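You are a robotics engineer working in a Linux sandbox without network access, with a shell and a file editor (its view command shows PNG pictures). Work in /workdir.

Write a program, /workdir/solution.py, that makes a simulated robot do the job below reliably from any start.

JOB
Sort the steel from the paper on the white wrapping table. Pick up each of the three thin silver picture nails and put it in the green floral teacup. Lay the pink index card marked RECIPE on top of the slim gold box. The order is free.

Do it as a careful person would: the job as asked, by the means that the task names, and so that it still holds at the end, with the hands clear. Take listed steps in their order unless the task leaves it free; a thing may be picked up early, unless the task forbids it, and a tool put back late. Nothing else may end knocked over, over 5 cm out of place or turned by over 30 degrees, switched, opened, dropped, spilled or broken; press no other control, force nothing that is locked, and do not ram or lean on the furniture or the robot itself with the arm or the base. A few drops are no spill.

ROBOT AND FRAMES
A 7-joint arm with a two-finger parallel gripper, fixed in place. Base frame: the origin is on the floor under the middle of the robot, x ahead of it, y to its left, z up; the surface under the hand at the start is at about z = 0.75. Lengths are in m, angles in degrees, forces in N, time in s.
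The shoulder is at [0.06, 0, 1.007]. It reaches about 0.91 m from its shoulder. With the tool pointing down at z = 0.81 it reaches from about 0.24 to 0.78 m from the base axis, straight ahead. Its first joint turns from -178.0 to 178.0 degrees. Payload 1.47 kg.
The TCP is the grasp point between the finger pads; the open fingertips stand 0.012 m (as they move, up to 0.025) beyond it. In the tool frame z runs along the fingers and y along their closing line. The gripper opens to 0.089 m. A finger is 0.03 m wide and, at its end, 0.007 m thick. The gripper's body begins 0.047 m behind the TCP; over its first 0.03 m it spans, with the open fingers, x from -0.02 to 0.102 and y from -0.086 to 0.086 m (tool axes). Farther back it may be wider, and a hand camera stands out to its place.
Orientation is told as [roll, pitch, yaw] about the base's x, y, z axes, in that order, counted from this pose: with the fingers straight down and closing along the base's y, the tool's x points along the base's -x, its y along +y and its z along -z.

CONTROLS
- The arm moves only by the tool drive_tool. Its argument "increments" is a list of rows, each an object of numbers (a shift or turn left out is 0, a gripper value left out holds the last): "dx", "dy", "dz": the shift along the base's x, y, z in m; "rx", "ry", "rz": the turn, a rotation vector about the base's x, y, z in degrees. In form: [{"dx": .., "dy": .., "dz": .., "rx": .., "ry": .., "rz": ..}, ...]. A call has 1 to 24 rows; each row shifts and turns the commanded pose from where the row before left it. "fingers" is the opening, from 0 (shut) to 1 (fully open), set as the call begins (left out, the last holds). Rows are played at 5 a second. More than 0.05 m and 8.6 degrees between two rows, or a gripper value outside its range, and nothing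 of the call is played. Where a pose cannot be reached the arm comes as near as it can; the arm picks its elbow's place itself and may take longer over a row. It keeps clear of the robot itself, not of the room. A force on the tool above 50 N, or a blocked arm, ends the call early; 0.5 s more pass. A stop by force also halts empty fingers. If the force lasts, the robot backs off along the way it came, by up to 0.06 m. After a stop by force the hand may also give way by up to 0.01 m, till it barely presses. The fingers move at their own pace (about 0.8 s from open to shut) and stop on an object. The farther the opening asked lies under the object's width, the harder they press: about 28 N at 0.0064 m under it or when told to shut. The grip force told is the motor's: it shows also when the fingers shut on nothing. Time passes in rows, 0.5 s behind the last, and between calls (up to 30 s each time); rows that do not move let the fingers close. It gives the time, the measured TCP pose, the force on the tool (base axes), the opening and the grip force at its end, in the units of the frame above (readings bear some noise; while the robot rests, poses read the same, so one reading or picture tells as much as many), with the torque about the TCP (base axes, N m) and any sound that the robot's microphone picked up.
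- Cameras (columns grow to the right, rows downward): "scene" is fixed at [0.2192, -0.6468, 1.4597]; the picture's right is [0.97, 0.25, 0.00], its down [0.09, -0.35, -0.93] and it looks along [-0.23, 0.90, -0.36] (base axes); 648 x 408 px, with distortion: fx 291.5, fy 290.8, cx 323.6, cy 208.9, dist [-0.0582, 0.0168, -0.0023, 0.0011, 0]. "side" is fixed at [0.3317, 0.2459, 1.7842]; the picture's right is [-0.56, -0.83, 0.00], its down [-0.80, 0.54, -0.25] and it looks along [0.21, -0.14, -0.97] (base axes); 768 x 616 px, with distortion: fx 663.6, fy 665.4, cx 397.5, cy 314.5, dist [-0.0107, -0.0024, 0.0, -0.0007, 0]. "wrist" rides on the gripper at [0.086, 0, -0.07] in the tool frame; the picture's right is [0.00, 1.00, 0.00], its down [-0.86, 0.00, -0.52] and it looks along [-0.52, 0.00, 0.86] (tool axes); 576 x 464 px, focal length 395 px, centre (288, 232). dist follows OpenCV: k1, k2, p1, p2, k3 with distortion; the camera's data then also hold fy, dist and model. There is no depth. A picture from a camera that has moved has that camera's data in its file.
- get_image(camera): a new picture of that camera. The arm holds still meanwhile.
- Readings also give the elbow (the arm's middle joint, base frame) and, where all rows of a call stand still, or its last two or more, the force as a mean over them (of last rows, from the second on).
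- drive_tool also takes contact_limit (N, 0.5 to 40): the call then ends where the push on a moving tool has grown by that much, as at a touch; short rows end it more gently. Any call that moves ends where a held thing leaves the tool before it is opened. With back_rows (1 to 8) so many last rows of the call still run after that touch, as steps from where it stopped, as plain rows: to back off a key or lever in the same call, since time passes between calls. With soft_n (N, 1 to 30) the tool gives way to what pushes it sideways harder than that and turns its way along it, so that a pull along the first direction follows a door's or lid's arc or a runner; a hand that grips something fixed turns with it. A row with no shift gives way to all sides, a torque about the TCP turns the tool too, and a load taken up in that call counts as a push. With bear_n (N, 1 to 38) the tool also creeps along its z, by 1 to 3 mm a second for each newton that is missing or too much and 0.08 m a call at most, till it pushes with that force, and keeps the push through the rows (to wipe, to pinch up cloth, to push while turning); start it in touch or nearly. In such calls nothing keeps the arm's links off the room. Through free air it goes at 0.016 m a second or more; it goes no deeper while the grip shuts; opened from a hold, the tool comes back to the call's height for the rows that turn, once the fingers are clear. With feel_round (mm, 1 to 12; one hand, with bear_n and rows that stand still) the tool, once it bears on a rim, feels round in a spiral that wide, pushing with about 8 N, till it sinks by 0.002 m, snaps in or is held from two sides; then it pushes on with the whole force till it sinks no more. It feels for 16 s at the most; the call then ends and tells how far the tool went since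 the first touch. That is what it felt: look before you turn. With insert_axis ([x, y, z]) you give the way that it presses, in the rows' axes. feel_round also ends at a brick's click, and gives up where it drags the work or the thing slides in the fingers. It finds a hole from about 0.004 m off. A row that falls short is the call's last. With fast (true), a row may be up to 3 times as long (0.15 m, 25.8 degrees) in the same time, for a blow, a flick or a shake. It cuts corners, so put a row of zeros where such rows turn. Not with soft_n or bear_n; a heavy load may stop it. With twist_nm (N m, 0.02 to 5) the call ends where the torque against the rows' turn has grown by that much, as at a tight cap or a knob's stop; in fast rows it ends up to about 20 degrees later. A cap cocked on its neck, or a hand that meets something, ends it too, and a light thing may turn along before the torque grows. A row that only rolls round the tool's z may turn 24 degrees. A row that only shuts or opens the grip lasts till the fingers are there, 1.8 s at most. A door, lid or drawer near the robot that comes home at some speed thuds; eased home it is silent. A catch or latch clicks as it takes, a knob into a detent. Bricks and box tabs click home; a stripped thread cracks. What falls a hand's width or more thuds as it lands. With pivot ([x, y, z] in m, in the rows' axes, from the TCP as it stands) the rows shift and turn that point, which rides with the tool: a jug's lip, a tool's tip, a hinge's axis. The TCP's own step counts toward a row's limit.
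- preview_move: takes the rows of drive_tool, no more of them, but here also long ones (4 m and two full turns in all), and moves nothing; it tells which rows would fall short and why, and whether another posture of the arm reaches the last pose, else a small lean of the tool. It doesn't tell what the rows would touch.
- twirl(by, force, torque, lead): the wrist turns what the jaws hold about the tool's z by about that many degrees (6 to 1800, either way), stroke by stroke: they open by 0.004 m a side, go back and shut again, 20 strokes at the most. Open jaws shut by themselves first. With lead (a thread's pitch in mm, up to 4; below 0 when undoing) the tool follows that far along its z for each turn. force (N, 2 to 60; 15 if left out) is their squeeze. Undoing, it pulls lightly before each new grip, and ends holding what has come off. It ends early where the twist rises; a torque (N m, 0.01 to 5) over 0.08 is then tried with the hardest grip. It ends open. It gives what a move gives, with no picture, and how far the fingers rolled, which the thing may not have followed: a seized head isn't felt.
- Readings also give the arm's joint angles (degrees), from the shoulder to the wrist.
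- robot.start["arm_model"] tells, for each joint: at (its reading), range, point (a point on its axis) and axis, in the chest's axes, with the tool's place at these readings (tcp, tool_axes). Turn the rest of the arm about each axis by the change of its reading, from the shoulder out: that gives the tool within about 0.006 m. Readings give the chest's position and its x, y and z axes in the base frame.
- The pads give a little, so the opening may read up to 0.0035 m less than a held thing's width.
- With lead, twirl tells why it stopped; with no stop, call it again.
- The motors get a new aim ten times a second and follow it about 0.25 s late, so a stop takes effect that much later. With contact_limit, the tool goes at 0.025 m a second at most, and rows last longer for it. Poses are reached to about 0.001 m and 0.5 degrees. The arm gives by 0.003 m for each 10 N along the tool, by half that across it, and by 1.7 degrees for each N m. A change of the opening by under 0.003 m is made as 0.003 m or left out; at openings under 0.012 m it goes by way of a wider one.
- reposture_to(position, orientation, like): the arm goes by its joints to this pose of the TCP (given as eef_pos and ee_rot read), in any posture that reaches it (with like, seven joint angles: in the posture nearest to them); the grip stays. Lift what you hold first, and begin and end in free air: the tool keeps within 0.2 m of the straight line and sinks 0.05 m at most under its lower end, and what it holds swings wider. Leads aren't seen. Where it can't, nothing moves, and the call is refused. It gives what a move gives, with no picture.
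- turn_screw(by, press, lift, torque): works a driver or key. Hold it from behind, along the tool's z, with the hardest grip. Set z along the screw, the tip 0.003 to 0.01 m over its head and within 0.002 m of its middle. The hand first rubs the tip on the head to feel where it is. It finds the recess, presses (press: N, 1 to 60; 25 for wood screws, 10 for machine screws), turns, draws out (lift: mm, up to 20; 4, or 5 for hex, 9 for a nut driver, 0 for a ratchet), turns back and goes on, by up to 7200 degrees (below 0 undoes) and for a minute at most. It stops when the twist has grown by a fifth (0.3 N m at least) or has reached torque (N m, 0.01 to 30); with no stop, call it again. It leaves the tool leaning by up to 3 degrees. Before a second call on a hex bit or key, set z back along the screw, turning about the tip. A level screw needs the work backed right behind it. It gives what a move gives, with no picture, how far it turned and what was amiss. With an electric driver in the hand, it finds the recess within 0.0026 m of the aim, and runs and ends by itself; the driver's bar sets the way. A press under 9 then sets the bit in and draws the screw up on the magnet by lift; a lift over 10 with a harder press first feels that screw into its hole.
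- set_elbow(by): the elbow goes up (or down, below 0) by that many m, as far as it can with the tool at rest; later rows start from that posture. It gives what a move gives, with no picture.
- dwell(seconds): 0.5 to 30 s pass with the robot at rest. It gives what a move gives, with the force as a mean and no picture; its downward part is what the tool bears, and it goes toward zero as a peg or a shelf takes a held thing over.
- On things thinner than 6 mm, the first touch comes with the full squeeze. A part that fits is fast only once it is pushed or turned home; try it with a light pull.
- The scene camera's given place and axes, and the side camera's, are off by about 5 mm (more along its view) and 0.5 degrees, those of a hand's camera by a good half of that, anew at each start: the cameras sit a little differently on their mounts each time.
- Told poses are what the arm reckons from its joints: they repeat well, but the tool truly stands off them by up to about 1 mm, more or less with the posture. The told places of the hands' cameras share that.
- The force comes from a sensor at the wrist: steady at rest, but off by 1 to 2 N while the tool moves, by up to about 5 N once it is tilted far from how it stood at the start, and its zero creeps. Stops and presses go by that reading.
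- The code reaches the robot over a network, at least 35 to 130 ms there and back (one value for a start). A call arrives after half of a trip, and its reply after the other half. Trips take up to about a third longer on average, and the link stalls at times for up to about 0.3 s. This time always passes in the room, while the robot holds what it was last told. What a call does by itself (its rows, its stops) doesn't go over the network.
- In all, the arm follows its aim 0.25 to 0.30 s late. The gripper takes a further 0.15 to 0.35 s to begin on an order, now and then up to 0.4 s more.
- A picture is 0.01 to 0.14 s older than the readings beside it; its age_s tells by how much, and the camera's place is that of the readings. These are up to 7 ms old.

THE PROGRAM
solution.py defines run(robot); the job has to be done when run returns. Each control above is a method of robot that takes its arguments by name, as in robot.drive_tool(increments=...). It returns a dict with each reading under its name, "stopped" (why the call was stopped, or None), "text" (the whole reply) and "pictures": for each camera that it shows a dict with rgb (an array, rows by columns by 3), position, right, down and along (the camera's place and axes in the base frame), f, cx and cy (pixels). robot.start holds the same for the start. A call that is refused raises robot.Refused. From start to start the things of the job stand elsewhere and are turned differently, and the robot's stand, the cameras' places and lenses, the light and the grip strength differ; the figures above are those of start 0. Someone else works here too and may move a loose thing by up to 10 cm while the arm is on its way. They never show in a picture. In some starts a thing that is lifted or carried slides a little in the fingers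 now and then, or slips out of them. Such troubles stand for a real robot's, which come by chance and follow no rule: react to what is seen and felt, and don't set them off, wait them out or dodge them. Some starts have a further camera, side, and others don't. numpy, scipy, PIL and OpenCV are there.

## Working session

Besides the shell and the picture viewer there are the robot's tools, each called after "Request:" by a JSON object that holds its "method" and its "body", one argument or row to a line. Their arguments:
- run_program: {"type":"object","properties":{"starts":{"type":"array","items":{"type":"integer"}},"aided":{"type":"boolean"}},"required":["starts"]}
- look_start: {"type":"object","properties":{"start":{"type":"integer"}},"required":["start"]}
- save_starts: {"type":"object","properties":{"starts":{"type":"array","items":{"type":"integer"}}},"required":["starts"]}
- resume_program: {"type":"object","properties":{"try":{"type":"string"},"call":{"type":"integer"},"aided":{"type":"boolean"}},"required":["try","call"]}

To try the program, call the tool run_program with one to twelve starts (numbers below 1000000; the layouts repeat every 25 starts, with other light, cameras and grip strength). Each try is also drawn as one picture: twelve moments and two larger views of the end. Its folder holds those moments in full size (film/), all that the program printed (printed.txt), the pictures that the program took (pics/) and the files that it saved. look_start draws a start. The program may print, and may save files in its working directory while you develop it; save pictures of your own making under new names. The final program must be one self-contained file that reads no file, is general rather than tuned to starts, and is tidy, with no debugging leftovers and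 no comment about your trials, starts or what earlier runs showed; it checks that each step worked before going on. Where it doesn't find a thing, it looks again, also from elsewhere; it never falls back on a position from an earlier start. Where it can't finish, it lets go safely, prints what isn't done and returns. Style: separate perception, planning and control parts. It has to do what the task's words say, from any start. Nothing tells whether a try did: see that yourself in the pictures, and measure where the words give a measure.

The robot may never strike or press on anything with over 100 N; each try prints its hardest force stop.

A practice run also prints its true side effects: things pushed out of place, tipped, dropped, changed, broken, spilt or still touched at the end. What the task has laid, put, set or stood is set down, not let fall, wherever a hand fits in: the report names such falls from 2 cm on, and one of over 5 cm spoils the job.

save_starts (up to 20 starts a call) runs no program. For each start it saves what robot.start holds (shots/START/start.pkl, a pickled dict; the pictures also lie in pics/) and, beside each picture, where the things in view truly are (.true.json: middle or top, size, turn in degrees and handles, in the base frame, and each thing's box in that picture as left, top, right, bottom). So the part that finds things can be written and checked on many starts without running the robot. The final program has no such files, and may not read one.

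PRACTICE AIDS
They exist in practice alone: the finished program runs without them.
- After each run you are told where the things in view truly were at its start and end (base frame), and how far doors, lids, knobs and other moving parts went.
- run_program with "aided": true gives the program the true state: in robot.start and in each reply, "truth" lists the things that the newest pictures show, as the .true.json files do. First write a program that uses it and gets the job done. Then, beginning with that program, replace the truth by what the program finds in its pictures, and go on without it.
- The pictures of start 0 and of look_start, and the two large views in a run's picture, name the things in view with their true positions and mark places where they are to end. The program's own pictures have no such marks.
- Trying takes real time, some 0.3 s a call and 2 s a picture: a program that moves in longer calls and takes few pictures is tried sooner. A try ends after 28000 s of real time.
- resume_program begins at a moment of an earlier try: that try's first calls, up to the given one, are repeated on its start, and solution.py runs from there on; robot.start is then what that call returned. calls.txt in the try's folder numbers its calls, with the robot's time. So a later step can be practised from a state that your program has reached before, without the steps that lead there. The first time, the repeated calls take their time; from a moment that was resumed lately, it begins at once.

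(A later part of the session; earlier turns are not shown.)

Request:
{"method": "run_program", "body": {
  "starts": [5000,5001,5002,5003,5004,5005,5006,5007,5008,5009,5010,5011]
}}

```text
start 5000: the program ran to its end; ended at 217 s after 137 calls; force stops 0; side effects: none; picture: runs/024_start5000/film.png
truly, at the start (base frame, m): picture nail middle [0.532, 0.297, 0.752], turned -114.0 degrees; floral teacup middle [0.345, 0.11, 0.778], turned -52.0 degrees; picture nail middle [0.687, 0.055, 0.752], turned 42.0 degrees; picture nail middle [0.446, 0.286, 0.752], turned -47.0 degrees; index card middle [0.319, 0.294, 0.751], turned -75.0 degrees; slim gold box middle [0.795, 0.043, 0.758], turned -54.0 degrees; wooden gift tag middle [0.6, 0.35, 0.752], turned -90.0 degrees; ballpoint pen middle [0.75, -0.085, 0.833], turned -52.0 degrees; wooden gift tag middle [0.6, 0.41, 0.752], turned -84.0 degrees
truly, at the end (base frame, m): picture nail middle [0.34, 0.121, 0.764], turned -159.0 degrees; floral teacup middle [0.345, 0.11, 0.778], turned -52.0 degrees; picture nail middle [0.339, 0.12, 0.759], turned 23.0 degrees; picture nail middle [0.338, 0.11, 0.781], turned -89.0 degrees; index card middle [0.793, 0.056, 0.767], turned -53.0 degrees; slim gold box middle [0.795, 0.043, 0.758], turned -54.0 degrees; ballpoint pen middle [0.75, -0.085, 0.833], turned -52.0 degrees; invoice middle [0.76, -0.125, 0.75], its own corners [[0.815, -0.017, 0.75], [0.677, -0.036, 0.75], [0.705, -0.234, 0.75], [0.843, -0.215, 0.75]], 100% lying open; pack of paper napkins middle [0.762, -0.251, 0.889], turned -115.0 degrees; sleeve of brass eyelets middle [0.79, 0.295, 0.756], turned 180.0 degrees; ballpoint pen middle [1.01, -0.02, 0.756],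 turned -20.0 degrees; sleeve of brass eyelets middle [0.79, 0.325, 0.756], turned 180.0 degrees; large gift box lid middle [0.795, -0.315, 0.812], turned -126.0 degrees; small gift box lid middle [0.77, -0.338, 0.872], turned -112.0 degrees; medium gift box lid middle [0.762, -0.335, 0.849], turned -114.0 degrees; medium gift box middle [0.762, -0.335, 0.841], turned -114.0 degrees
truly, parts that move: eyelet press ram slides from 0 (shut) to 42 (open) mm: -0 at the start, -0 to -0 on the way, -0 at the end; eyelet press lever turns from 0 (shut) to 62 (open) degrees: -0 at the start, -0 to -0 on the way, -0 at the end
Done: the nails are in the cup and the card lies on the gold box.

start 5001: the program ran to its end; ended at 268 s after 177 calls; force stops 0; side effects: none; picture: runs/024_start5001/film.png
truly, at the start (base frame, m): picture nail middle [0.593, 0.199, 0.752], turned 41.0 degrees; floral teacup middle [0.337, 0.028, 0.778], turned 103.0 degrees; picture nail middle [0.392, 0.202, 0.752], turned -86.0 degrees; picture nail middle [0.764, 0.208, 0.752], turned -32.0 degrees; index card middle [0.355, 0.497, 0.751], turned 71.0 degrees; slim gold box middle [0.795, 0.043, 0.758], turned -54.0 degrees; wooden gift tag middle [0.6, 0.35, 0.752], turned -90.0 degrees; wooden gift tag middle [0.6, 0.41, 0.752], turned -84.0 degrees; leather key fob middle [0.59, 0.48, 0.752], turned -95.0 degrees; badge blank middle [0.55, 0.57, 0.753], turned -180.0 degrees; badge blank middle [0.625, 0.56, 0.753], turned -150.0 degrees; wooden gift tag middle [0.71, 0.38, 0.752], turned -78.0 degrees
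truly, at the end (base frame, m): picture nail middle [0.343, 0.016, 0.765], turned -2.0 degrees; floral teacup middle [0.337, 0.028, 0.778], turned 103.0 degrees; picture nail middle [0.341, 0.018, 0.759], turned 177.0 degrees; picture nail middle [0.336, 0.02, 0.787], turned 2.0 degrees; index card middle [0.791, 0.059, 0.767], turned -54.0 degrees; slim gold box middle [0.795, 0.043, 0.758], turned -54.0 degrees; ballpoint pen middle [0.751, -0.084, 0.833], turned -52.0 degrees; invoice middle [0.76, -0.125, 0.75], its own corners [[0.815, -0.016, 0.75], [0.677, -0.036, 0.75], [0.705, -0.234, 0.75], [0.843, -0.214, 0.75]], 100% lying open; pack of paper napkins middle [0.762, -0.251, 0.889], turned -115.0 degrees; sleeve of brass eyelets middle [0.79, 0.295, 0.756], turned 180.0 degrees; ballpoint pen middle [1.01, -0.02, 0.756], turned -20.0 degrees; sleeve of brass eyelets middle [0.79, 0.325, 0.756], turned 180.0 degrees; large gift box lid middle [0.795, -0.315, 0.812], turned -126.0 degrees; small gift box lid middle [0.77, -0.338, 0.872], turned -112.0 degrees; medium gift box lid middle [0.762, -0.335, 0.849], turned -114.0 degrees; small gift box middle [0.77, -0.338, 0.866], turned -112.0 degrees
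truly, parts that move: eyelet press ram slides from 0 (shut) to 42 (open) mm: -0 at the start, -0 to -0 on the way, -0 at the end; eyelet press lever turns from 0 (shut) to 62 (open) degrees: -0 at the start, -0 to -0 on the way, -0 at the end
Done: the nails are in the cup and the card lies on the gold box.

start 5002: the program ran to its end; ended at 189 s after 129 calls; force stops 0; side effects: none; picture: runs/024_start5002/film.png
truly, at the start (base frame, m): picture nail middle [0.382, 0.267, 0.752], turned 128.0 degrees; floral teacup middle [0.364, 0.163, 0.778], turned -165.0 degrees; picture nail middle [0.265, 0.277, 0.752], turned -117.0 degrees; picture nail middle [0.485, 0.198, 0.752], turned 146.0 degrees; index card middle [0.305, 0.546, 0.751], turned 141.0 degrees; slim gold box middle [0.745, 0.143, 0.758], turned -54.0 degrees; ballpoint pen middle [0.701, 0.016, 0.833], turned -52.0 degrees; pack of paper napkins middle [0.712, -0.151, 0.889], turned -115.0 degrees
truly, at the end (base frame, m): picture nail middle [0.378, 0.167, 0.765], turned 25.0 degrees; floral teacup middle [0.364, 0.163, 0.778], turned -165.0 degrees; picture nail middle [0.376, 0.167, 0.76], turned -156.0 degrees; picture nail middle [0.379, 0.158, 0.781], turned 126.0 degrees; index card middle [0.742, 0.16, 0.767], turned 127.0 degrees; slim gold box middle [0.745, 0.143, 0.758], turned -54.0 degrees; ballpoint pen middle [0.701, 0.016, 0.833], turned -52.0 degrees; invoice middle [0.71, -0.025, 0.75], its own corners [[0.765, 0.083, 0.75], [0.627, 0.064, 0.75], [0.655, -0.134, 0.75], [0.793, -0.115, 0.75]], 100% lying open; pack of paper napkins middle [0.712, -0.151, 0.889], turned -115.0 degrees; sleeve of brass eyelets middle [0.74, 0.395, 0.756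], turned 180.0 degrees; ballpoint pen middle [0.96, 0.08, 0.756], turned -20.0 degrees; sleeve of brass eyelets middle [0.74, 0.425, 0.756], turned 180.0 degrees; large gift box lid middle [0.745, -0.215, 0.812], turned -126.0 degrees; small gift box lid middle [0.72, -0.238, 0.872], turned -112.0 degrees; medium gift box lid middle [0.712, -0.235, 0.849], turned -114.0 degrees; small gift box middle [0.72, -0.238, 0.866], turned -112.0 degrees
truly, parts that move: eyelet press ram slides from 0 (shut) to 42 (open) mm: -0 at the start, -0 to -0 on the way, -0 at the end; eyelet press lever turns from 0 (shut) to 62 (open) degrees: -0 at the start, -0 to -0 on the way, -0 at the end
Done: the nails are in the cup and the card lies on the gold box.

start 5003: the program ran to its end; ended at 231 s after 139 calls; force stops 0; side effects: none; picture: runs/024_start5003/film.png
truly, at the start (base frame, m): picture nail middle [0.566, 0.207, 0.752], turned 73.0 degrees; floral teacup middle [0.264, 0.224, 0.778], turned -91.0 degrees; picture nail middle [0.476, 0.182, 0.752], turned -122.0 degrees; picture nail middle [0.464, 0.347, 0.752], turned 2.0 degrees; index card middle [0.352, 0.397, 0.751], turned 103.0 degrees; slim gold box middle [0.745, 0.193, 0.758], turned -54.0 degrees; ballpoint pen middle [0.701, 0.066, 0.833], turned -52.0 degrees; pack of paper napkins middle [0.712, -0.101, 0.889], turned -115.0 degrees; glue blister card middle [0.645, -0.252, 0.886], turned -116.0 degrees; invoice middle [0.71, 0.025, 0.75], its own corners [[0.765, 0.133, 0.75], [0.627, 0.114, 0.75], [0.655, -0.084, 0.75], [0.793, -0.065, 0.75]], 100% lying open; small gift box lid middle [0.72, -0.188, 0.872], turned -112.0 degrees; medium gift box lid middle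 [0.712, -0.185, 0.849], turned -114.0 degrees; small gift box middle [0.72, -0.188, 0.866], turned -112.0 degrees; medium gift box middle [0.712, -0.185, 0.841], turned -114.0 degrees; large gift box lid middle [0.745, -0.165, 0.812], turned -126.0 degrees
truly, at the end (base frame, m): picture nail middle [0.265, 0.237, 0.764], turned 53.0 degrees; floral teacup middle [0.264, 0.224, 0.778], turned -91.0 degrees; picture nail middle [0.264, 0.237, 0.759], turned -126.0 degrees; picture nail middle [0.258, 0.245, 0.782], turned 134.0 degrees; index card middle [0.742, 0.208, 0.767], turned 126.0 degrees; slim gold box middle [0.745, 0.193, 0.758], turned -54.0 degrees; ballpoint pen middle [0.701, 0.066, 0.833], turned -52.0 degrees; invoice middle [0.71, 0.025, 0.75], its own corners [[0.765, 0.133, 0.75], [0.627, 0.114, 0.75], [0.655, -0.084, 0.75], [0.793, -0.065, 0.75]], 100% lying open; pack of paper napkins middle [0.712, -0.101, 0.889], turned -115.0 degrees; ballpoint pen middle [0.96, 0.13, 0.756], turned -20.0 degrees; sleeve of brass eyelets middle [0.74, 0.445, 0.756], turned 180.0 degrees; sleeve of brass eyelets middle [0.74, 0.475, 0.756], turned 180.0 degrees; large gift box lid middle [0.745, -0.165, 0.812], turned -126.0 degrees; small gift box lid middle [0.72, -0.188, 0.872], turned -112.0 degrees; medium gift box lid middle [0.712, -0.185, 0.849], turned -114.0 degrees; small gift box middle [0.72, -0.188, 0.866], turned -112.0 degrees
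truly, parts that move: eyelet press ram slides from 0 (shut) to 42 (open) mm: -0 at the start, -0 to -0 on the way, -0 at the end; eyelet press lever turns from 0 (shut) to 62 (open) degrees: -0 at the start, -0 to -0 on the way, -0 at the end
Done: the nails are in the cup and the card lies on the gold box.

start 5004: the program ran to its end; ended at 198 s after 127 calls; force stops 0; side effects: none; picture: runs/024_start5004/film.png
truly, at the start (base frame, m): picture nail middle [0.479, 0.102, 0.752], turned 112.0 degrees; floral teacup middle [0.411, -0.032, 0.778], turned -152.0 degrees; picture nail middle [0.443, 0.362, 0.752], turned 132.0 degrees; picture nail middle [0.568, 0.116, 0.752], turned 123.0 degrees; index card middle [0.298, 0.261, 0.751], turned -175.0 degrees; slim gold box middle [0.795, -0.007, 0.758], turned -54.0 degrees
truly, at the end (base frame, m): picture nail middle [0.423, -0.026, 0.765], turned 172.0 degrees; floral teacup middle [0.411, -0.032, 0.778], turned -152.0 degrees; picture nail middle [0.422, -0.026, 0.759], turned -5.0 degrees; picture nail middle [0.421, -0.034, 0.782], turned 87.0 degrees; index card middle [0.793, 0.008, 0.767], turned 126.0 degrees; slim gold box middle [0.795, -0.007, 0.758], turned -54.0 degrees; ballpoint pen middle [0.75, -0.135, 0.833], turned -52.0 degrees; invoice middle [0.76, -0.175, 0.75], its own corners [[0.815, -0.067, 0.75], [0.677, -0.086, 0.75], [0.705, -0.284, 0.75], [0.843, -0.265, 0.75]], 100% lying open; pack of paper napkins middle [0.762, -0.301, 0.889], turned -115.0 degrees; sleeve of brass eyelets middle [0.79, 0.245, 0.756], turned 180.0 degrees; ballpoint pen middle [1.01, -0.07, 0.756], turned -20.0 degrees; sleeve of brass eyelets middle [0.79, 0.275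, 0.756], turned 180.0 degrees; large gift box lid middle [0.795, -0.365, 0.812], turned -126.0 degrees; small gift box lid middle [0.77, -0.388, 0.872], turned -112.0 degrees; medium gift box lid middle [0.762, -0.385, 0.849], turned -114.0 degrees; small gift box middle [0.77, -0.388, 0.866], turned -112.0 degrees
truly, parts that move: eyelet press ram slides from 0 (shut) to 42 (open) mm: -0 at the start, -0 to -0 on the way, -0 at the end; eyelet press lever turns from 0 (shut) to 62 (open) degrees: -0 at the start, -0 to -0 on the way, -0 at the end
Done: the nails are in the cup and the card lies on the gold box.

start 5005: the program ran to its end; ended at 178 s after 121 calls; force stops 0; side effects: none; picture: runs/024_start5005/film.png
truly, at the start (base frame, m): picture nail middle [0.757, 0.147, 0.752], turned 162.0 degrees; floral teacup middle [0.405, 0.195, 0.778], turned -153.0 degrees; picture nail middle [0.3, 0.199, 0.752], turned 38.0 degrees; picture nail middle [0.582, 0.085, 0.752], turned -80.0 degrees; index card middle [0.282, 0.424, 0.751], turned -163.0 degrees; slim gold box middle [0.745, 0.043, 0.758], turned -54.0 degrees
truly, at the end (base frame, m): picture nail middle [0.413, 0.201, 0.765], turned -114.0 degrees; floral teacup middle [0.405, 0.195, 0.778], turned -153.0 degrees; picture nail middle [0.416, 0.202, 0.759], turned 24.0 degrees; picture nail middle [0.416, 0.192, 0.782], turned -58.0 degrees; index card middle [0.74, 0.061, 0.767], turned 126.0 degrees; slim gold box middle [0.745, 0.043, 0.758], turned -54.0 degrees; ballpoint pen middle [0.7, -0.084, 0.833], turned -52.0 degrees; invoice middle [0.71, -0.125, 0.75], its own corners [[0.765, -0.017, 0.75], [0.627, -0.036, 0.75], [0.655, -0.234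, 0.75], [0.793, -0.215, 0.75]], 100% lying open; pack of paper napkins middle [0.712, -0.251, 0.889], turned -115.0 degrees; sleeve of brass eyelets middle [0.74, 0.295, 0.756], turned 180.0 degrees; ballpoint pen middle [0.96, -0.02, 0.756], turned -20.0 degrees; sleeve of brass eyelets middle [0.74, 0.325, 0.756], turned 180.0 degrees; large gift box lid middle [0.745, -0.315, 0.812], turned -126.0 degrees; wooden gift tag middle [0.55, 0.35, 0.752], turned -90.0 degrees; medium gift box lid middle [0.712, -0.335, 0.849], turned -114.0 degrees; small gift box lid middle [0.72, -0.338, 0.872], turned -112.0 degrees
truly, parts that move: eyelet press ram slides from 0 (shut) to 42 (open) mm: -0 at the start, -0 to -0 on the way, -0 at the end; eyelet press lever turns from 0 (shut) to 62 (open) degrees: -0 at the start, -0 to -0 on the way, -0 at the end
Done: the nails are in the cup and the card lies on the gold box.

start 5006: the program ran to its end; ended at 206 s after 128 calls; force stops 0; side effects: none; picture: runs/024_start5006/film.png
truly, at the start (base frame, m): picture nail middle [0.496, 0.247, 0.752], turned -155.0 degrees; floral teacup middle [0.39, 0.085, 0.778], turned 161.0 degrees; picture nail middle [0.416, 0.386, 0.752], turned -125.0 degrees; picture nail middle [0.581, 0.067, 0.752], turned -160.0 degrees; index card middle [0.297, 0.352, 0.751], turned -147.0 degrees; slim gold box middle [0.795, -0.007, 0.758], turned -54.0 degrees
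truly, at the end (base frame, m): picture nail middle [0.397, 0.08, 0.764], turned -165.0 degrees; floral teacup middle [0.39, 0.085, 0.778], turned 161.0 degrees; picture nail middle [0.398, 0.082, 0.76], turned -156.0 degrees; picture nail middle [0.398, 0.071, 0.781], turned 99.0 degrees; index card middle [0.791, 0.008, 0.767], turned -55.0 degrees; slim gold box middle [0.795, -0.007, 0.758], turned -54.0 degrees; ballpoint pen middle [0.75, -0.135, 0.833], turned -52.0 degrees; invoice middle [0.76, -0.175, 0.75], its own corners [[0.815, -0.067, 0.75], [0.677, -0.086, 0.75], [0.705, -0.284, 0.75], [0.843, -0.265, 0.75]], 100% lying open; pack of paper napkins middle [0.762, -0.301, 0.889], turned -115.0 degrees; sleeve of brass eyelets middle [0.79, 0.245, 0.756], turned 180.0 degrees; ballpoint pen middle [1.01, -0.07, 0.756], turned -20.0 degrees; sleeve of brass eyelets middle [0.79, 0.275, 0.756], turned 180.0 degrees; large gift box lid middle [0.795, -0.365, 0.812], turned -126.0 degrees; small gift box lid middle [0.77, -0.388, 0.872], turned -112.0 degrees; medium gift box lid middle [0.762, -0.385, 0.849], turned -114.0 degrees; small gift box middle [0.77, -0.388, 0.866], turned -112.0 degrees
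truly, parts that move: eyelet press ram slides from 0 (shut) to 42 (open) mm: -0 at the start, -0 to -0 on the way, -0 at the end; eyelet press lever turns from 0 (shut) to 62 (open) degrees: -0 at the start, -0 to -0 on the way, -0 at the end
Done: the nails are in the cup and the card lies on the gold box.

start 5007: the program ran to its end; ended at 356 s after 242 calls; force stops 0; side effects: none; picture: runs/024_start5007/film.png
truly, at the start (base frame, m): picture nail middle [0.514, 0.322, 0.752], turned -107.0 degrees; floral teacup middle [0.601, 0.099, 0.778], turned -157.0 degrees; picture nail middle [0.583, 0.01, 0.752], turned -49.0 degrees; picture nail middle [0.44, 0.107, 0.752], turned 141.0 degrees; index card middle [0.572, 0.217, 0.751], turned -4.0 degrees; slim gold box middle [0.795, -0.007, 0.758], turned -54.0 degrees; wooden gift tag middle [0.6, 0.36, 0.752], turned -84.0 degrees; leather key fob middle [0.59, 0.43, 0.752], turned -95.0 degrees; wooden gift tag middle [0.6, 0.3, 0.752], turned -90.0 degrees; badge blank middle [0.55, 0.52, 0.753], turned 180.0 degrees; badge blank middle [0.625, 0.51, 0.753], turned -150.0 degrees; leather key fob middle [0.7, 0.43, 0.752], turned -95.0 degrees; wooden gift tag middle [0.71, 0.33, 0.752], turned -78.0 degrees
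truly, at the end (base frame, m): picture nail middle [0.615, 0.106, 0.764], turned -160.0 degrees; floral teacup middle [0.601, 0.099, 0.778], turned -157.0 degrees; picture nail middle [0.614, 0.102, 0.76], turned 12.0 degrees; picture nail middle [0.617, 0.105, 0.785], turned -168.0 degrees; index card middle [0.793, 0.008, 0.767], turned -54.0 degrees; slim gold box middle [0.795, -0.007, 0.758], turned -54.0 degrees; ballpoint pen middle [0.75, -0.135, 0.833], turned -52.0 degrees; invoice middle [0.76, -0.175, 0.75], its own corners [[0.815, -0.067, 0.75], [0.677, -0.086, 0.75], [0.705, -0.284, 0.75], [0.843, -0.265, 0.75]], 100% lying open; pack of paper napkins middle [0.762, -0.301, 0.889], turned -115.0 degrees; sleeve of brass eyelets middle [0.79, 0.245, 0.756], turned 180.0 degrees; ballpoint pen middle [1.01, -0.07, 0.756], turned -20.0 degrees; sleeve of brass eyelets middle [0.79, 0.275, 0.756], turned 180.0 degrees; large gift box lid middle [0.795, -0.365, 0.812], turned -126.0 degrees; small gift box lid middle [0.77, -0.388, 0.872], turned -112.0 degrees; medium gift box lid middle [0.762, -0.385, 0.849], turned -114.0 degrees; small gift box middle [0.77, -0.388, 0.866], turned -112.0 degrees
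truly, parts that move: eyelet press ram slides from 0 (shut) to 42 (open) mm: -0 at the start, -0 to -0 on the way, -0 at the end; eyelet press lever turns from 0 (shut) to 62 (open) degrees: -0 at the start, -0 to -0 on the way, -0 at the end
Setback: it slipped out of the fingers
Setback: a nail is not to be found again
Setback: a nail is not to be found again
Setback: a nail is not to be found again
Not done: 1 of the nails are not known to be in the cup.

start 5008: the program ran to its end; ended at 192 s after 128 calls; force stops 0; side effects: none; picture: runs/024_start5008/film.png
truly, at the start (base frame, m): picture nail middle [0.417, 0.272, 0.752], turned 63.0 degrees; floral teacup middle [0.449, 0.023, 0.778], turned -84.0 degrees; picture nail middle [0.372, 0.109, 0.752], turned -55.0 degrees; picture nail middle [0.354, -0.016, 0.752], turned 158.0 degrees; index card middle [0.265, 0.313, 0.751], turned -146.0 degrees; slim gold box middle [0.745, -0.007, 0.758], turned -54.0 degrees; wooden gift tag middle [0.55, 0.3, 0.752], turned -90.0 degrees; ballpoint pen middle [0.7, -0.134, 0.833], turned -52.0 degrees; wooden gift tag middle [0.55, 0.36, 0.752], turned -84.0 degrees
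truly, at the end (base frame, m): picture nail middle [0.446, 0.033, 0.765], turned 8.0 degrees; floral teacup middle [0.449, 0.023, 0.778], turned -84.0 degrees; picture nail middle [0.447, 0.034, 0.759], turned 4.0 degrees; picture nail middle [0.449, 0.025, 0.782], turned 94.0 degrees; index card middle [0.74, 0.008, 0.767], turned 125.0 degrees; slim gold box middle [0.745, -0.007, 0.758], turned -54.0 degrees; ballpoint pen middle [0.7, -0.134, 0.833], turned -52.0 degrees; invoice middle [0.71, -0.175, 0.75], its own corners [[0.765, -0.067, 0.75], [0.627, -0.086, 0.75], [0.655, -0.284, 0.75], [0.793, -0.265, 0.75]], 100% lying open; pack of paper napkins middle [0.712, -0.301, 0.889], turned -115.0 degrees; sleeve of brass eyelets middle [0.74, 0.245, 0.756], turned 180.0 degrees; ballpoint pen middle [0.96, -0.07, 0.756], turned -20.0 degrees; sleeve of brass eyelets middle [0.74, 0.275, 0.756], turned 180.0 degrees; large gift box lid middle [0.745, -0.365, 0.812], turned -126.0 degrees; small gift box lid middle [0.72, -0.388, 0.872], turned -112.0 degrees; medium gift box lid middle [0.712, -0.385, 0.849], turned -114.0 degrees; small gift box middle [0.72, -0.388, 0.866], turned -112.0 degrees
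truly, parts that move: eyelet press ram slides from 0 (shut) to 42 (open) mm: -0 at the start, -0 to -0 on the way, -0 at the end; eyelet press lever turns from 0 (shut) to 62 (open) degrees: -0 at the start, -0 to -0 on the way, -0 at the end
Done: the nails are in the cup and the card lies on the gold box.

start 5009: the program ran to its end; ended at 200 s after 128 calls; force stops 0; side effects: none; picture: runs/024_start5009/film.png
truly, at the start (base frame, m): picture nail middle [0.465, 0.214, 0.752], turned -124.0 degrees; floral teacup middle [0.343, 0.274, 0.778], turned 72.0 degrees; picture nail middle [0.363, 0.059, 0.752], turned -121.0 degrees; picture nail middle [0.804, 0.174, 0.752], turned 119.0 degrees; index card middle [0.481, 0.42, 0.751], turned 93.0 degrees; slim gold box middle [0.795, 0.043, 0.758], turned -54.0 degrees; ballpoint pen middle [0.75, -0.085, 0.833], turned -52.0 degrees; wooden gift tag middle [0.6, 0.35, 0.752], turned -90.0 degrees; invoice middle [0.76, -0.125, 0.75], its own corners [[0.815, -0.017, 0.75], [0.677, -0.036, 0.75], [0.705, -0.234, 0.75], [0.843, -0.215, 0.75]], 100% lying open; pack of paper napkins middle [0.762, -0.251, 0.889], turned -115.0 degrees; wooden gift tag middle [0.6, 0.41, 0.752], turned -84.0 degrees
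truly, at the end (base frame, m): picture nail middle [0.336, 0.262, 0.765], turned -141.0 degrees; floral teacup middle [0.343, 0.274, 0.778], turned 72.0 degrees; picture nail middle [0.339, 0.26, 0.76], turned -144.0 degrees; picture nail middle [0.335, 0.26, 0.785], turned -141.0 degrees; index card middle [0.794, 0.056, 0.767], turned 127.0 degrees; slim gold box middle [0.795, 0.043, 0.758], turned -54.0 degrees; ballpoint pen middle [0.75, -0.085, 0.833], turned -52.0 degrees; invoice middle [0.76, -0.125, 0.75], its own corners [[0.815, -0.017, 0.75], [0.677, -0.036, 0.75], [0.705, -0.234, 0.75], [0.843, -0.215, 0.75]], 100% lying open; pack of paper napkins middle [0.762, -0.251, 0.889], turned -115.0 degrees; sleeve of brass eyelets middle [0.79, 0.295, 0.756], turned 180.0 degrees; ballpoint pen middle [1.01, -0.02, 0.756], turned -20.0 degrees; sleeve of brass eyelets middle [0.79, 0.325, 0.756], turned 180.0 degrees; large gift box lid middle [0.795, -0.315, 0.812], turned -126.0 degrees; small gift box lid middle [0.77, -0.338, 0.872], turned -112.0 degrees; medium gift box lid middle [0.762, -0.335, 0.849], turned -114.0 degrees; small gift box middle [0.77, -0.338, 0.866], turned -112.0 degrees
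truly, parts that move: eyelet press ram slides from 0 (shut) to 42 (open) mm: -0 at the start, -0 to -0 on the way, -0 at the end; eyelet press lever turns from 0 (shut) to 62 (open) degrees: -0 at the start, -0 to -0 on the way, -0 at the end
Done: the nails are in the cup and the card lies on the gold box.

start 5010: the program ran to its end; ended at 235 s after 144 calls; force stops 0; side effects: none; picture: runs/024_start5010/film.png
truly, at the start (base frame, m): picture nail middle [0.451, 0.523, 0.752], turned -171.0 degrees; floral teacup middle [0.287, 0.137, 0.778], turned -16.0 degrees; picture nail middle [0.221, 0.356, 0.752], turned -63.0 degrees; picture nail middle [0.576, 0.35, 0.752], turned 154.0 degrees; index card middle [0.407, 0.432, 0.751], turned 176.0 degrees; slim gold box middle [0.745, 0.143, 0.758], turned -54.0 degrees; ballpoint pen middle [0.701, 0.016, 0.833], turned -52.0 degrees
truly, at the end (base frame, m): picture nail middle [0.278, 0.14, 0.765], turned -148.0 degrees; floral teacup middle [0.287, 0.137, 0.778], turned -16.0 degrees; picture nail middle [0.277, 0.14, 0.759], turned -157.0 degrees; picture nail middle [0.276, 0.131, 0.781], turned 94.0 degrees; index card middle [0.743, 0.161, 0.767], turned 126.0 degrees; slim gold box middle [0.745, 0.143, 0.758], turned -54.0 degrees; ballpoint pen middle [0.701, 0.016, 0.833], turned -52.0 degrees; invoice middle [0.71, -0.025, 0.75], its own corners [[0.765, 0.083, 0.75], [0.627, 0.064, 0.75], [0.655, -0.134, 0.75], [0.793, -0.115, 0.75]], 100% lying open; pack of paper napkins middle [0.712, -0.151, 0.889], turned -115.0 degrees; sleeve of brass eyelets middle [0.74, 0.395, 0.756], turned 180.0 degrees; ballpoint pen middle [0.96, 0.08, 0.756], turned -20.0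 degrees; sleeve of brass eyelets middle [0.74, 0.425, 0.756], turned 180.0 degrees; large gift box lid middle [0.745, -0.215, 0.812], turned -126.0 degrees; small gift box lid middle [0.72, -0.238, 0.872], turned -112.0 degrees; medium gift box lid middle [0.712, -0.235, 0.849], turned -114.0 degrees; small gift box middle [0.72, -0.238, 0.866], turned -112.0 degrees
truly, parts that move: eyelet press ram slides from 0 (shut) to 42 (open) mm: -0 at the start, -0 to -0 on the way, -0 at the end; eyelet press lever turns from 0 (shut) to 62 (open) degrees: -0 at the start, -0 to -0 on the way, -0 at the end
Done: the nails are in the cup and the card lies on the gold box.

start 5011: the program ran to its end; ended at 385 s after 249 calls; force stops 0; side effects: none; picture: runs/024_start5011/film.png
truly, at the start (base frame, m): picture nail middle [0.694, 0.279, 0.752], turned -134.0 degrees; floral teacup middle [0.291, 0.111, 0.778], turned 50.0 degrees; picture nail middle [0.487, 0.426, 0.752], turned 129.0 degrees; picture nail middle [0.378, 0.153, 0.752], turned -92.0 degrees; index card middle [0.261, 0.449, 0.751], turned 52.0 degrees; slim gold box middle [0.745, 0.093, 0.758], turned -54.0 degrees; wooden gift tag middle [0.55, 0.4, 0.752], turned -90.0 degrees; wooden gift tag middle [0.55, 0.46, 0.752], turned -84.0 degrees; leather key fob middle [0.54, 0.53, 0.752], turned -95.0 degrees
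truly, at the end (base frame, m): picture nail middle [0.279, 0.105, 0.764], turned 158.0 degrees; floral teacup middle [0.291, 0.111, 0.778], turned 50.0 degrees; picture nail middle [0.278, 0.099, 0.76], turned -83.0 degrees; picture nail middle [0.282, 0.094, 0.781], turned 83.0 degrees; index card middle [0.741, 0.11, 0.767], turned -56.0 degrees; slim gold box middle [0.745, 0.093, 0.758], turned -54.0 degrees; ballpoint pen middle [0.701, -0.034, 0.833], turned -52.0 degrees; invoice middle [0.71, -0.075, 0.75], its own corners [[0.765, 0.033, 0.75], [0.627, 0.014, 0.75], [0.655, -0.184, 0.75], [0.793, -0.165, 0.75]], 100% lying open; pack of paper napkins middle [0.712, -0.201, 0.889], turned -115.0 degrees; sleeve of brass eyelets middle [0.74, 0.345, 0.756], turned 180.0 degrees; ballpoint pen middle [0.96, 0.03, 0.756], turned -20.0 degrees; sleeve of brass eyelets middle [0.74, 0.375, 0.756], turned 180.0 degrees; large gift box lid middle [0.745, -0.265, 0.812], turned -126.0 degrees; small gift box lid middle [0.72, -0.288, 0.872], turned -112.0 degrees; medium gift box lid middle [0.712, -0.285, 0.849], turned -114.0 degrees; small gift box middle [0.72, -0.288, 0.866], turned -112.0 degrees
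truly, parts that move: eyelet press ram slides from 0 (shut) to 42 (open) mm: -0 at the start, -0 to -0 on the way, -0 at the end; eyelet press lever turns from 0 (shut) to 62 (open) degrees: -0 at the start, -0 to -0 on the way, -0 at the end
Setback: it slipped out of the fingers
Setback: a nail is not to be found again
Setback: it slipped out of the fingers
Not done: 1 of the nails are not known to be in the cup.
```

```bash
cd /workdir && head -c 1500 runs/024_start5007/calls.txt; echo; grep -n -i "left the tool\|slip\|thud\|sound" runs/024_start5007/calls.txt | head; grep -n -i "left the tool\|slip\|thud\|sound" runs/024_start5011/calls.txt | head; ls runs/024_start5007 runs/024_start5007/pics | head -30; cat t_all.py; cat ul.py
```

```text
1 3.4 s reposture_to
2 5.3 s drive_tool
3 5.4 s get_image
4 7.0 s drive_tool
5 7.1 s get_image
6 8.9 s drive_tool
7 8.9 s get_image
8 11.4 s drive_tool
9 11.4 s get_image
10 14.5 s drive_tool
11 16.9 s reposture_to
12 16.9 s get_image
13 19.0 s drive_tool
14 19.0 s get_image
15 21.1 s drive_tool
16 21.1 s get_image
17 23.1 s drive_tool
18 23.2 s get_image
19 31.7 s drive_tool
20 31.8 s get_image
21 32.1 s preview_move
22 34.8 s drive_tool
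23 37.0 s drive_tool
24 38.4 s drive_tool
25 39.8 s drive_tool
26 42.8 s drive_tool
27 42.9 s get_image
28 43.1 s preview_move
29 44.9 s drive_tool
30 45.0 s get_image
31 48.1 s drive_tool
32 48.1 s get_image
33 49.4 s drive_tool
34 51.0 s drive_tool
35 52.6 s drive_tool
36 52.7 s get_image
37 54.6 s drive_tool
38 54.7 s get_image
39 55.0 s preview_move
40 57.5 s drive_tool
41 59.8 s drive_tool
42 61.2 s drive_tool
43 62.6 s drive_tool
44 66.5 s drive_tool
45 66.6 s get_image
46 66.8 s preview_move
47 68.7 s drive_tool
48 70.8 s drive_tool
49 70.8 s get_image
50 72.1 s drive_tool
51 72.2 s get_image
52 73.7 s drive_tool
53 73.8 s get_image
54 75.0 s drive_tool
55 75.1 s get_image
56 77.0 s drive_tool
57 77.0 s get_image
58 79.1 s drive_tool
59 79.1 s get_image
60 80.8 s drive_tool
61 80.8 s get_image
62 82.6 s drive_tool
63 82.7 s get_image
64 84.3 s drive_tool
65 84.4 s get_image
66 87.5 s drive_tool
67 90.3 s reposture_to
68 90.4 s get_image
69 92.4 s drive_tool
70 92.5 s get_image
71 95.3 s drive_tool
72 95.4 s get_image
73 98.3 s drive_t
runs/024_start5007:
calls.txt
film
film.png
pics
printed.txt
solution.py

runs/024_start5007/pics:
000_scene.json
000_scene.png
000_side.json
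000_side.png
000_wrist.json
000_wrist.png
004_wrist.json
004_wrist.png
006_wrist.json
006_wrist.png
008_wrist.json
008_wrist.png
011_wrist.json
011_wrist.png
015_wrist.json
015_wrist.png
017_wrist.json
017_wrist.png
019_wrist.json
019_wrist.png
022_wrist.json
import glob,cv2,devlib,sys
fs=sorted(glob.glob(f'/workdir/runs/{sys.argv[1]}/pics/*_wrist.png'))[int(sys.argv[3]):int(sys.argv[4])]
devlib.sheet([cv2.resize(cv2.imread(f)[...,::-1],None,fx=.4,fy=.4,interpolation=cv2.INTER_AREA) for f in fs],8,sys.argv[2],[f.split('/')[-1][:3] for f in fs])
"""pictures of unaided runs"""
import json, cv2, numpy as np, glob, sol as S
def load(f):
    d=dict(json.load(open(f.replace('.png','.json')))); d['rgb']=cv2.imread(f)[...,::-1].copy(); return d
def first_survey(d):
    fs=sorted(glob.glob(d+'/pics/*_wrist.png')); pics=[load(f) for f in fs[1:9]]
    cal=S.calibrate(pics); photos=[S.Photo(p,S.FULL_OPENING,cal) for p in pics]
    edge=S.find_edge(photos); cup=S.find_cup(photos); box=S.find_box(photos); card=S.find_card(photos)
    return dict(cal=cal,edge=edge,cup=cup,box=box,card=card,table=S.TableMap(photos,edge,cup,box,card))
```

View /workdir/runs/024_start5007/film.png

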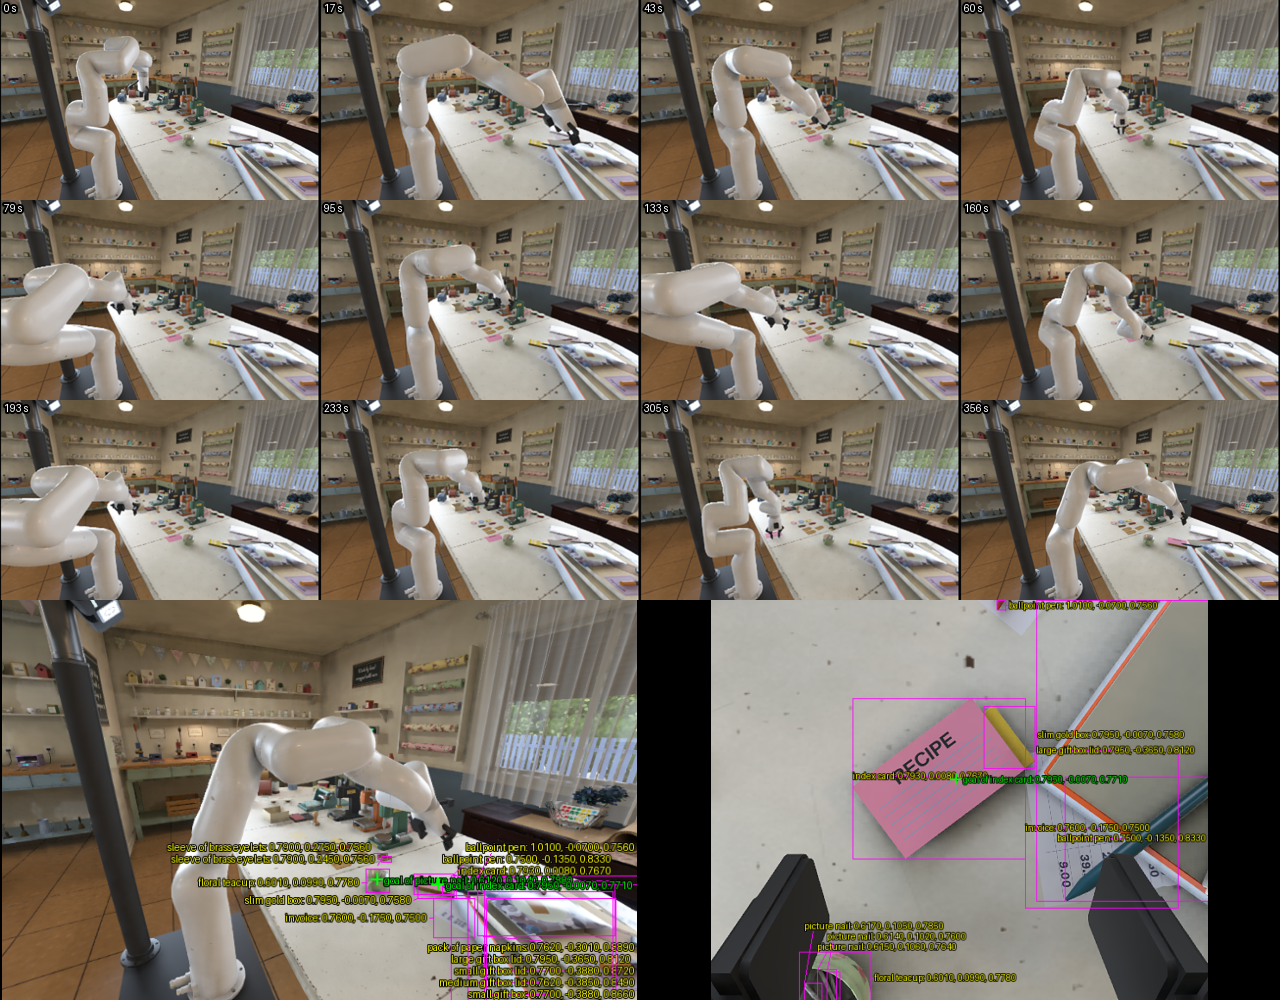

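```bash
cd /workdir && python3 t_all.py 024_start5007 view/a.png 8 32; python3 t_all.py 024_start5011 view/b.png 8 64; awk '{printf "%s:%s ", $1, substr($4,1,3)}' runs/024_start5011/calls.txt | fold -w 200
```

```text
1:rep 2:dri 3:get 4:dri 5:get 6:dri 7:get 8:dri 9:get 10:dri 11:rep 12:get 13:dri 14:get 15:dri 16:get 17:dri 18:get 19:dri 20:get 21:pre 22:dri 23:dri 24:dri 25:dri 26:dri 27:get 28:pre 29:dri 30:get
 31:dri 32:get 33:dri 34:dri 35:dri 36:get 37:dri 38:get 39:pre 40:dri 41:dri 42:dri 43:dri 44:dri 45:get 46:pre 47:dri 48:dri 49:get 50:dri 51:get 52:dri 53:get 54:dri 55:get 56:dri 57:get 58:dri 59:
get 60:dri 61:get 62:dri 63:get 64:dri 65:get 66:dri 67:rep 68:get 69:dri 70:get 71:dri 72:get 73:dri 74:rep 75:get 76:dri 77:get 78:dri 79:get 80:dri 81:get 82:dri 83:get 84:dri 85:get 86:dri 87:get 
88:dri 89:get 90:dri 91:get 92:dri 93:get 94:dri 95:get 96:pre 97:dri 98:dri 99:dri 100:dri 101:dri 102:get 103:pre 104:dri 105:get 106:dri 107:get 108:dri 109:dri 110:dri 111:get 112:dri 113:get 114:
dri 115:get 116:dri 117:get 118:dri 119:get 120:dri 121:rep 122:get 123:dri 124:get 125:dri 126:get 127:dri 128:get 129:dri 130:get 131:dri 132:get 133:dri 134:get 135:dri 136:get 137:dri 138:rep 139:
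get 140:dri 141:get 142:dri 143:rep 144:get 145:dri 146:rep 147:get 148:dri 149:get 150:dri 151:get 152:dri 153:get 154:dri 155:get 156:dri 157:get 158:dri 159:get 160:dri 161:get 162:dri 163:get 164:
dri 165:get 166:dri 167:get 168:dri 169:get 170:dri 171:get 172:dri 173:rep 174:get 175:dri 176:get 177:dri 178:get 179:dri 180:get 181:dri 182:get 183:pre 184:dri 185:dri 186:dri 187:dri 188:dri 189:
dri 190:get 191:pre 192:dri 193:dri 194:dri 195:dri 196:dri 197:dri 198:get 199:dri 200:get 201:dri 202:dri 203:dri 204:dri 205:dri 206:pre 207:dri 208:dri 209:get 210:dri 211:get 212:dri 213:get 214:
pre 215:dri 216:dri 217:dri 218:dri 219:dri 220:dri 221:get 222:pre 223:dri 224:dri 225:dri 226:dri 227:dri 228:dri 229:get 230:dri 231:get 232:dri 233:dri 234:dri 235:dri 236:dri 237:pre 238:dri 239:
dri 240:get 241:dri 242:dri 243:dri 244:dri 245:dri 246:dri 247:get 
```

View /workdir/view/a.png

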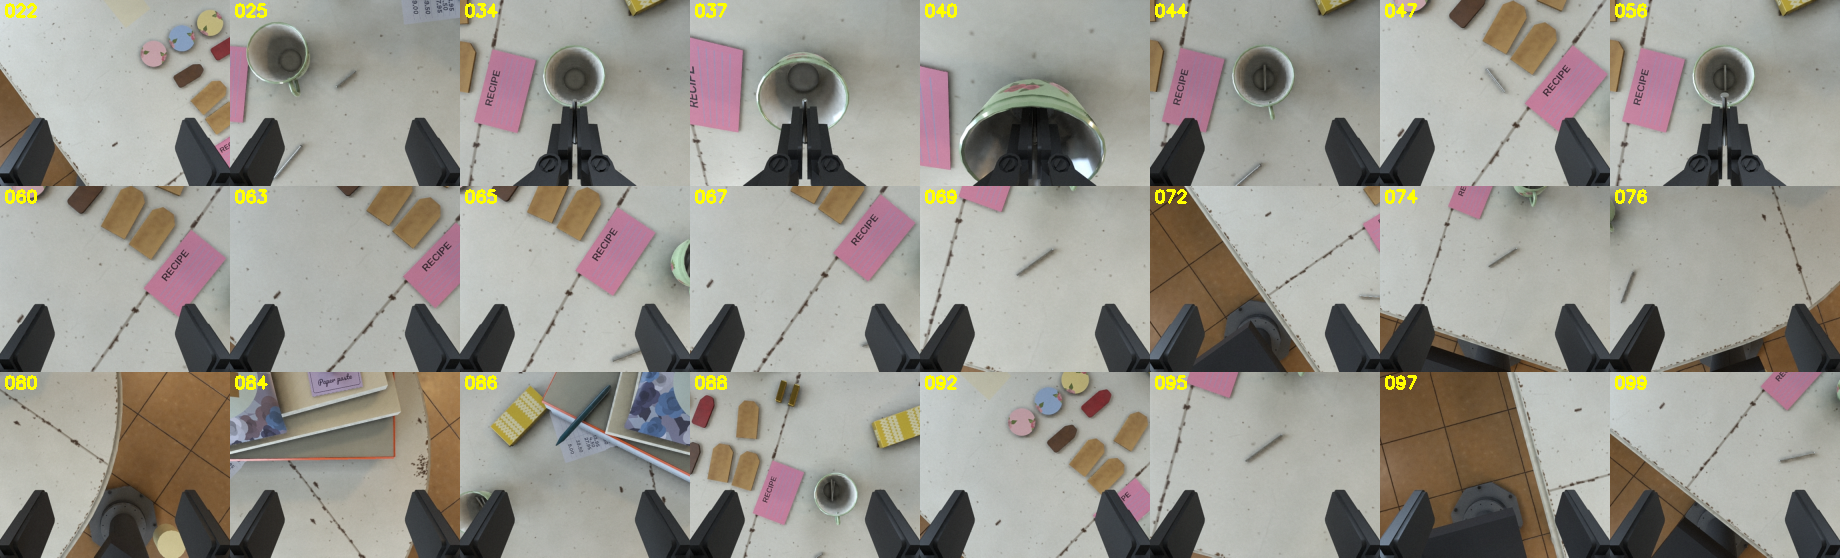

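View /workdir/view/b.png

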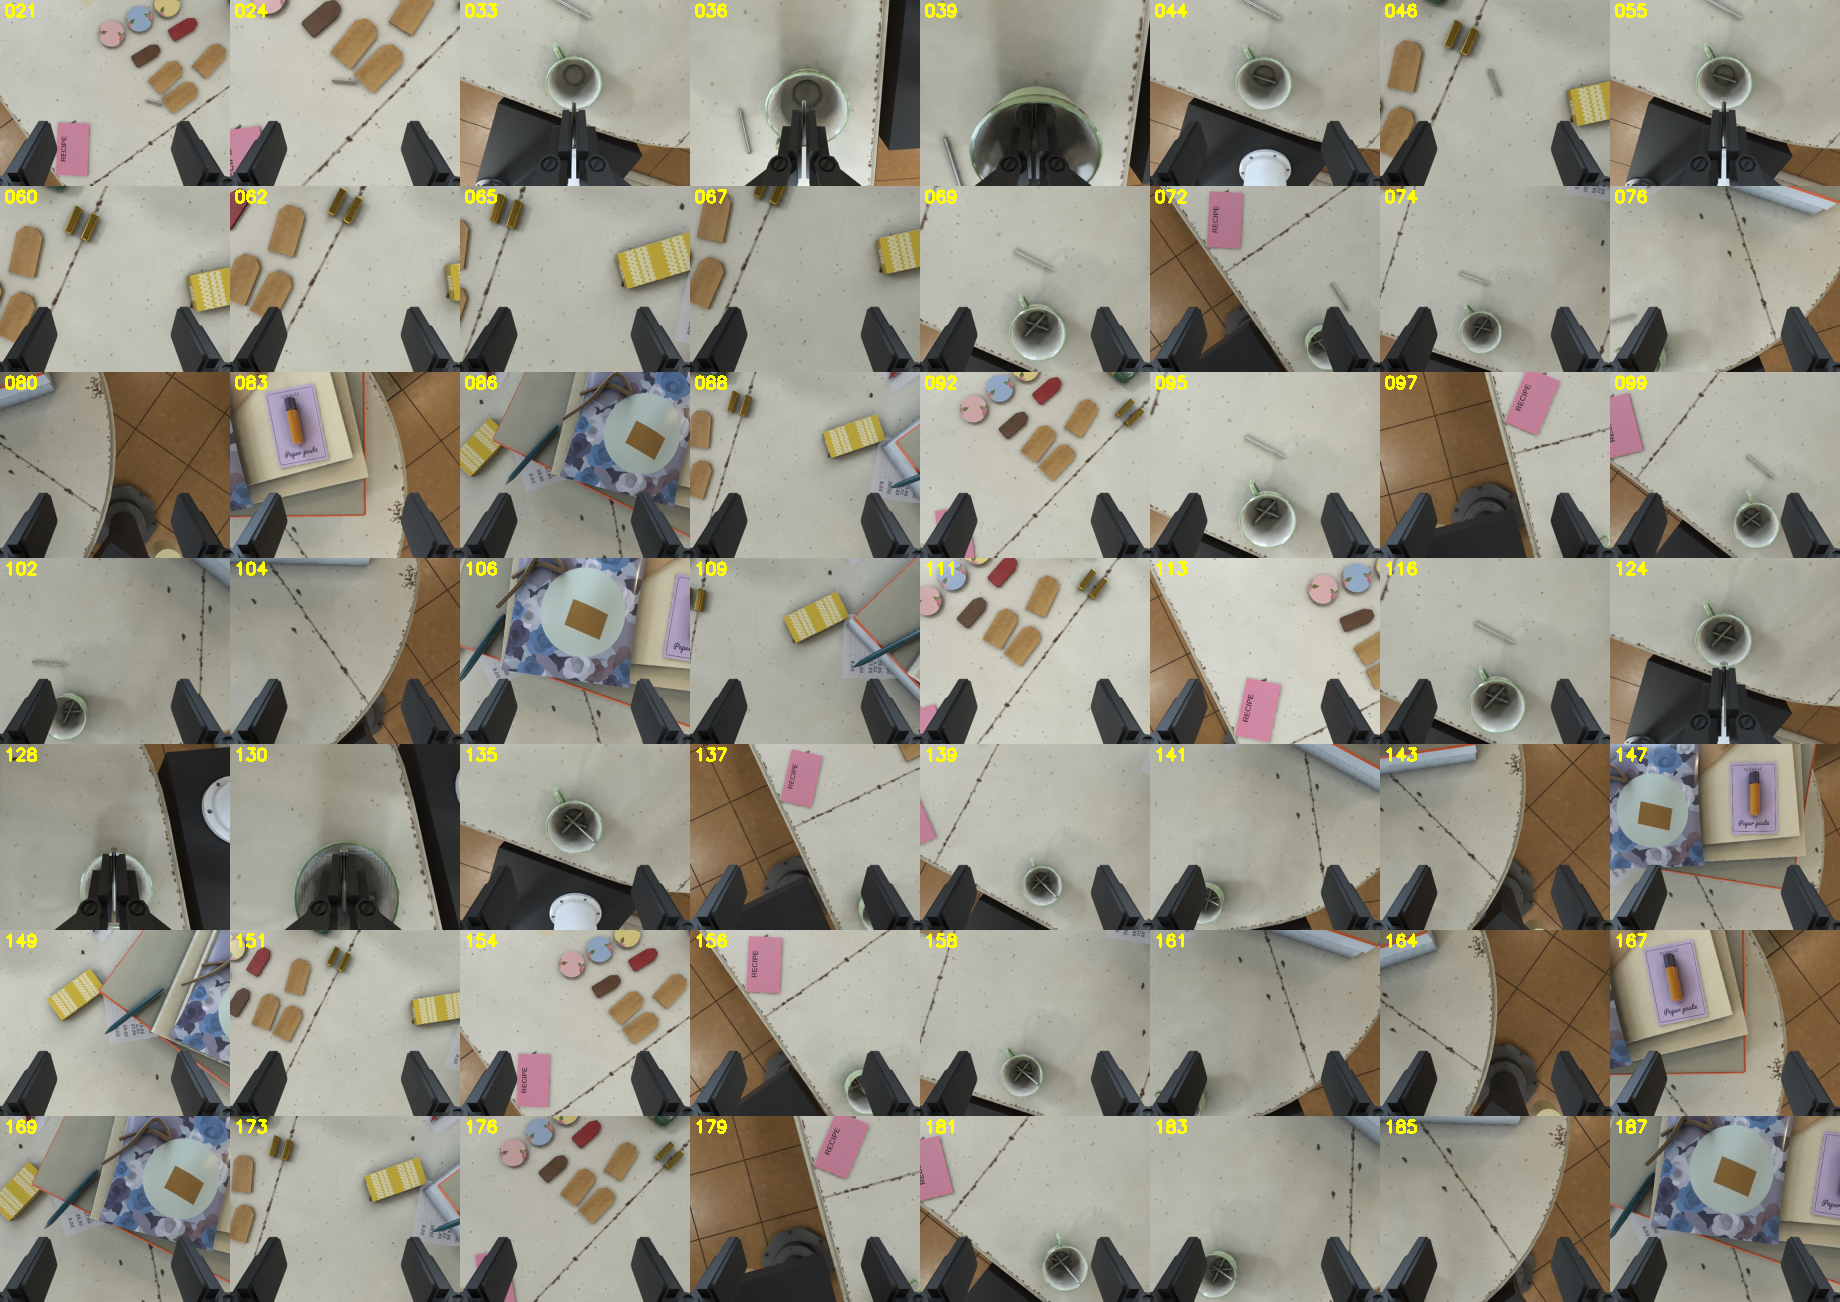

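```bash
cd /workdir && cp sol.py final_v3.py && cat > solution.py <<'E'
def run(robot):
    s = robot.start
    print({k: s[k] for k in s if k not in ("pictures", "arm_model", "text", "truth")})
E
```

```text
(no output)
```

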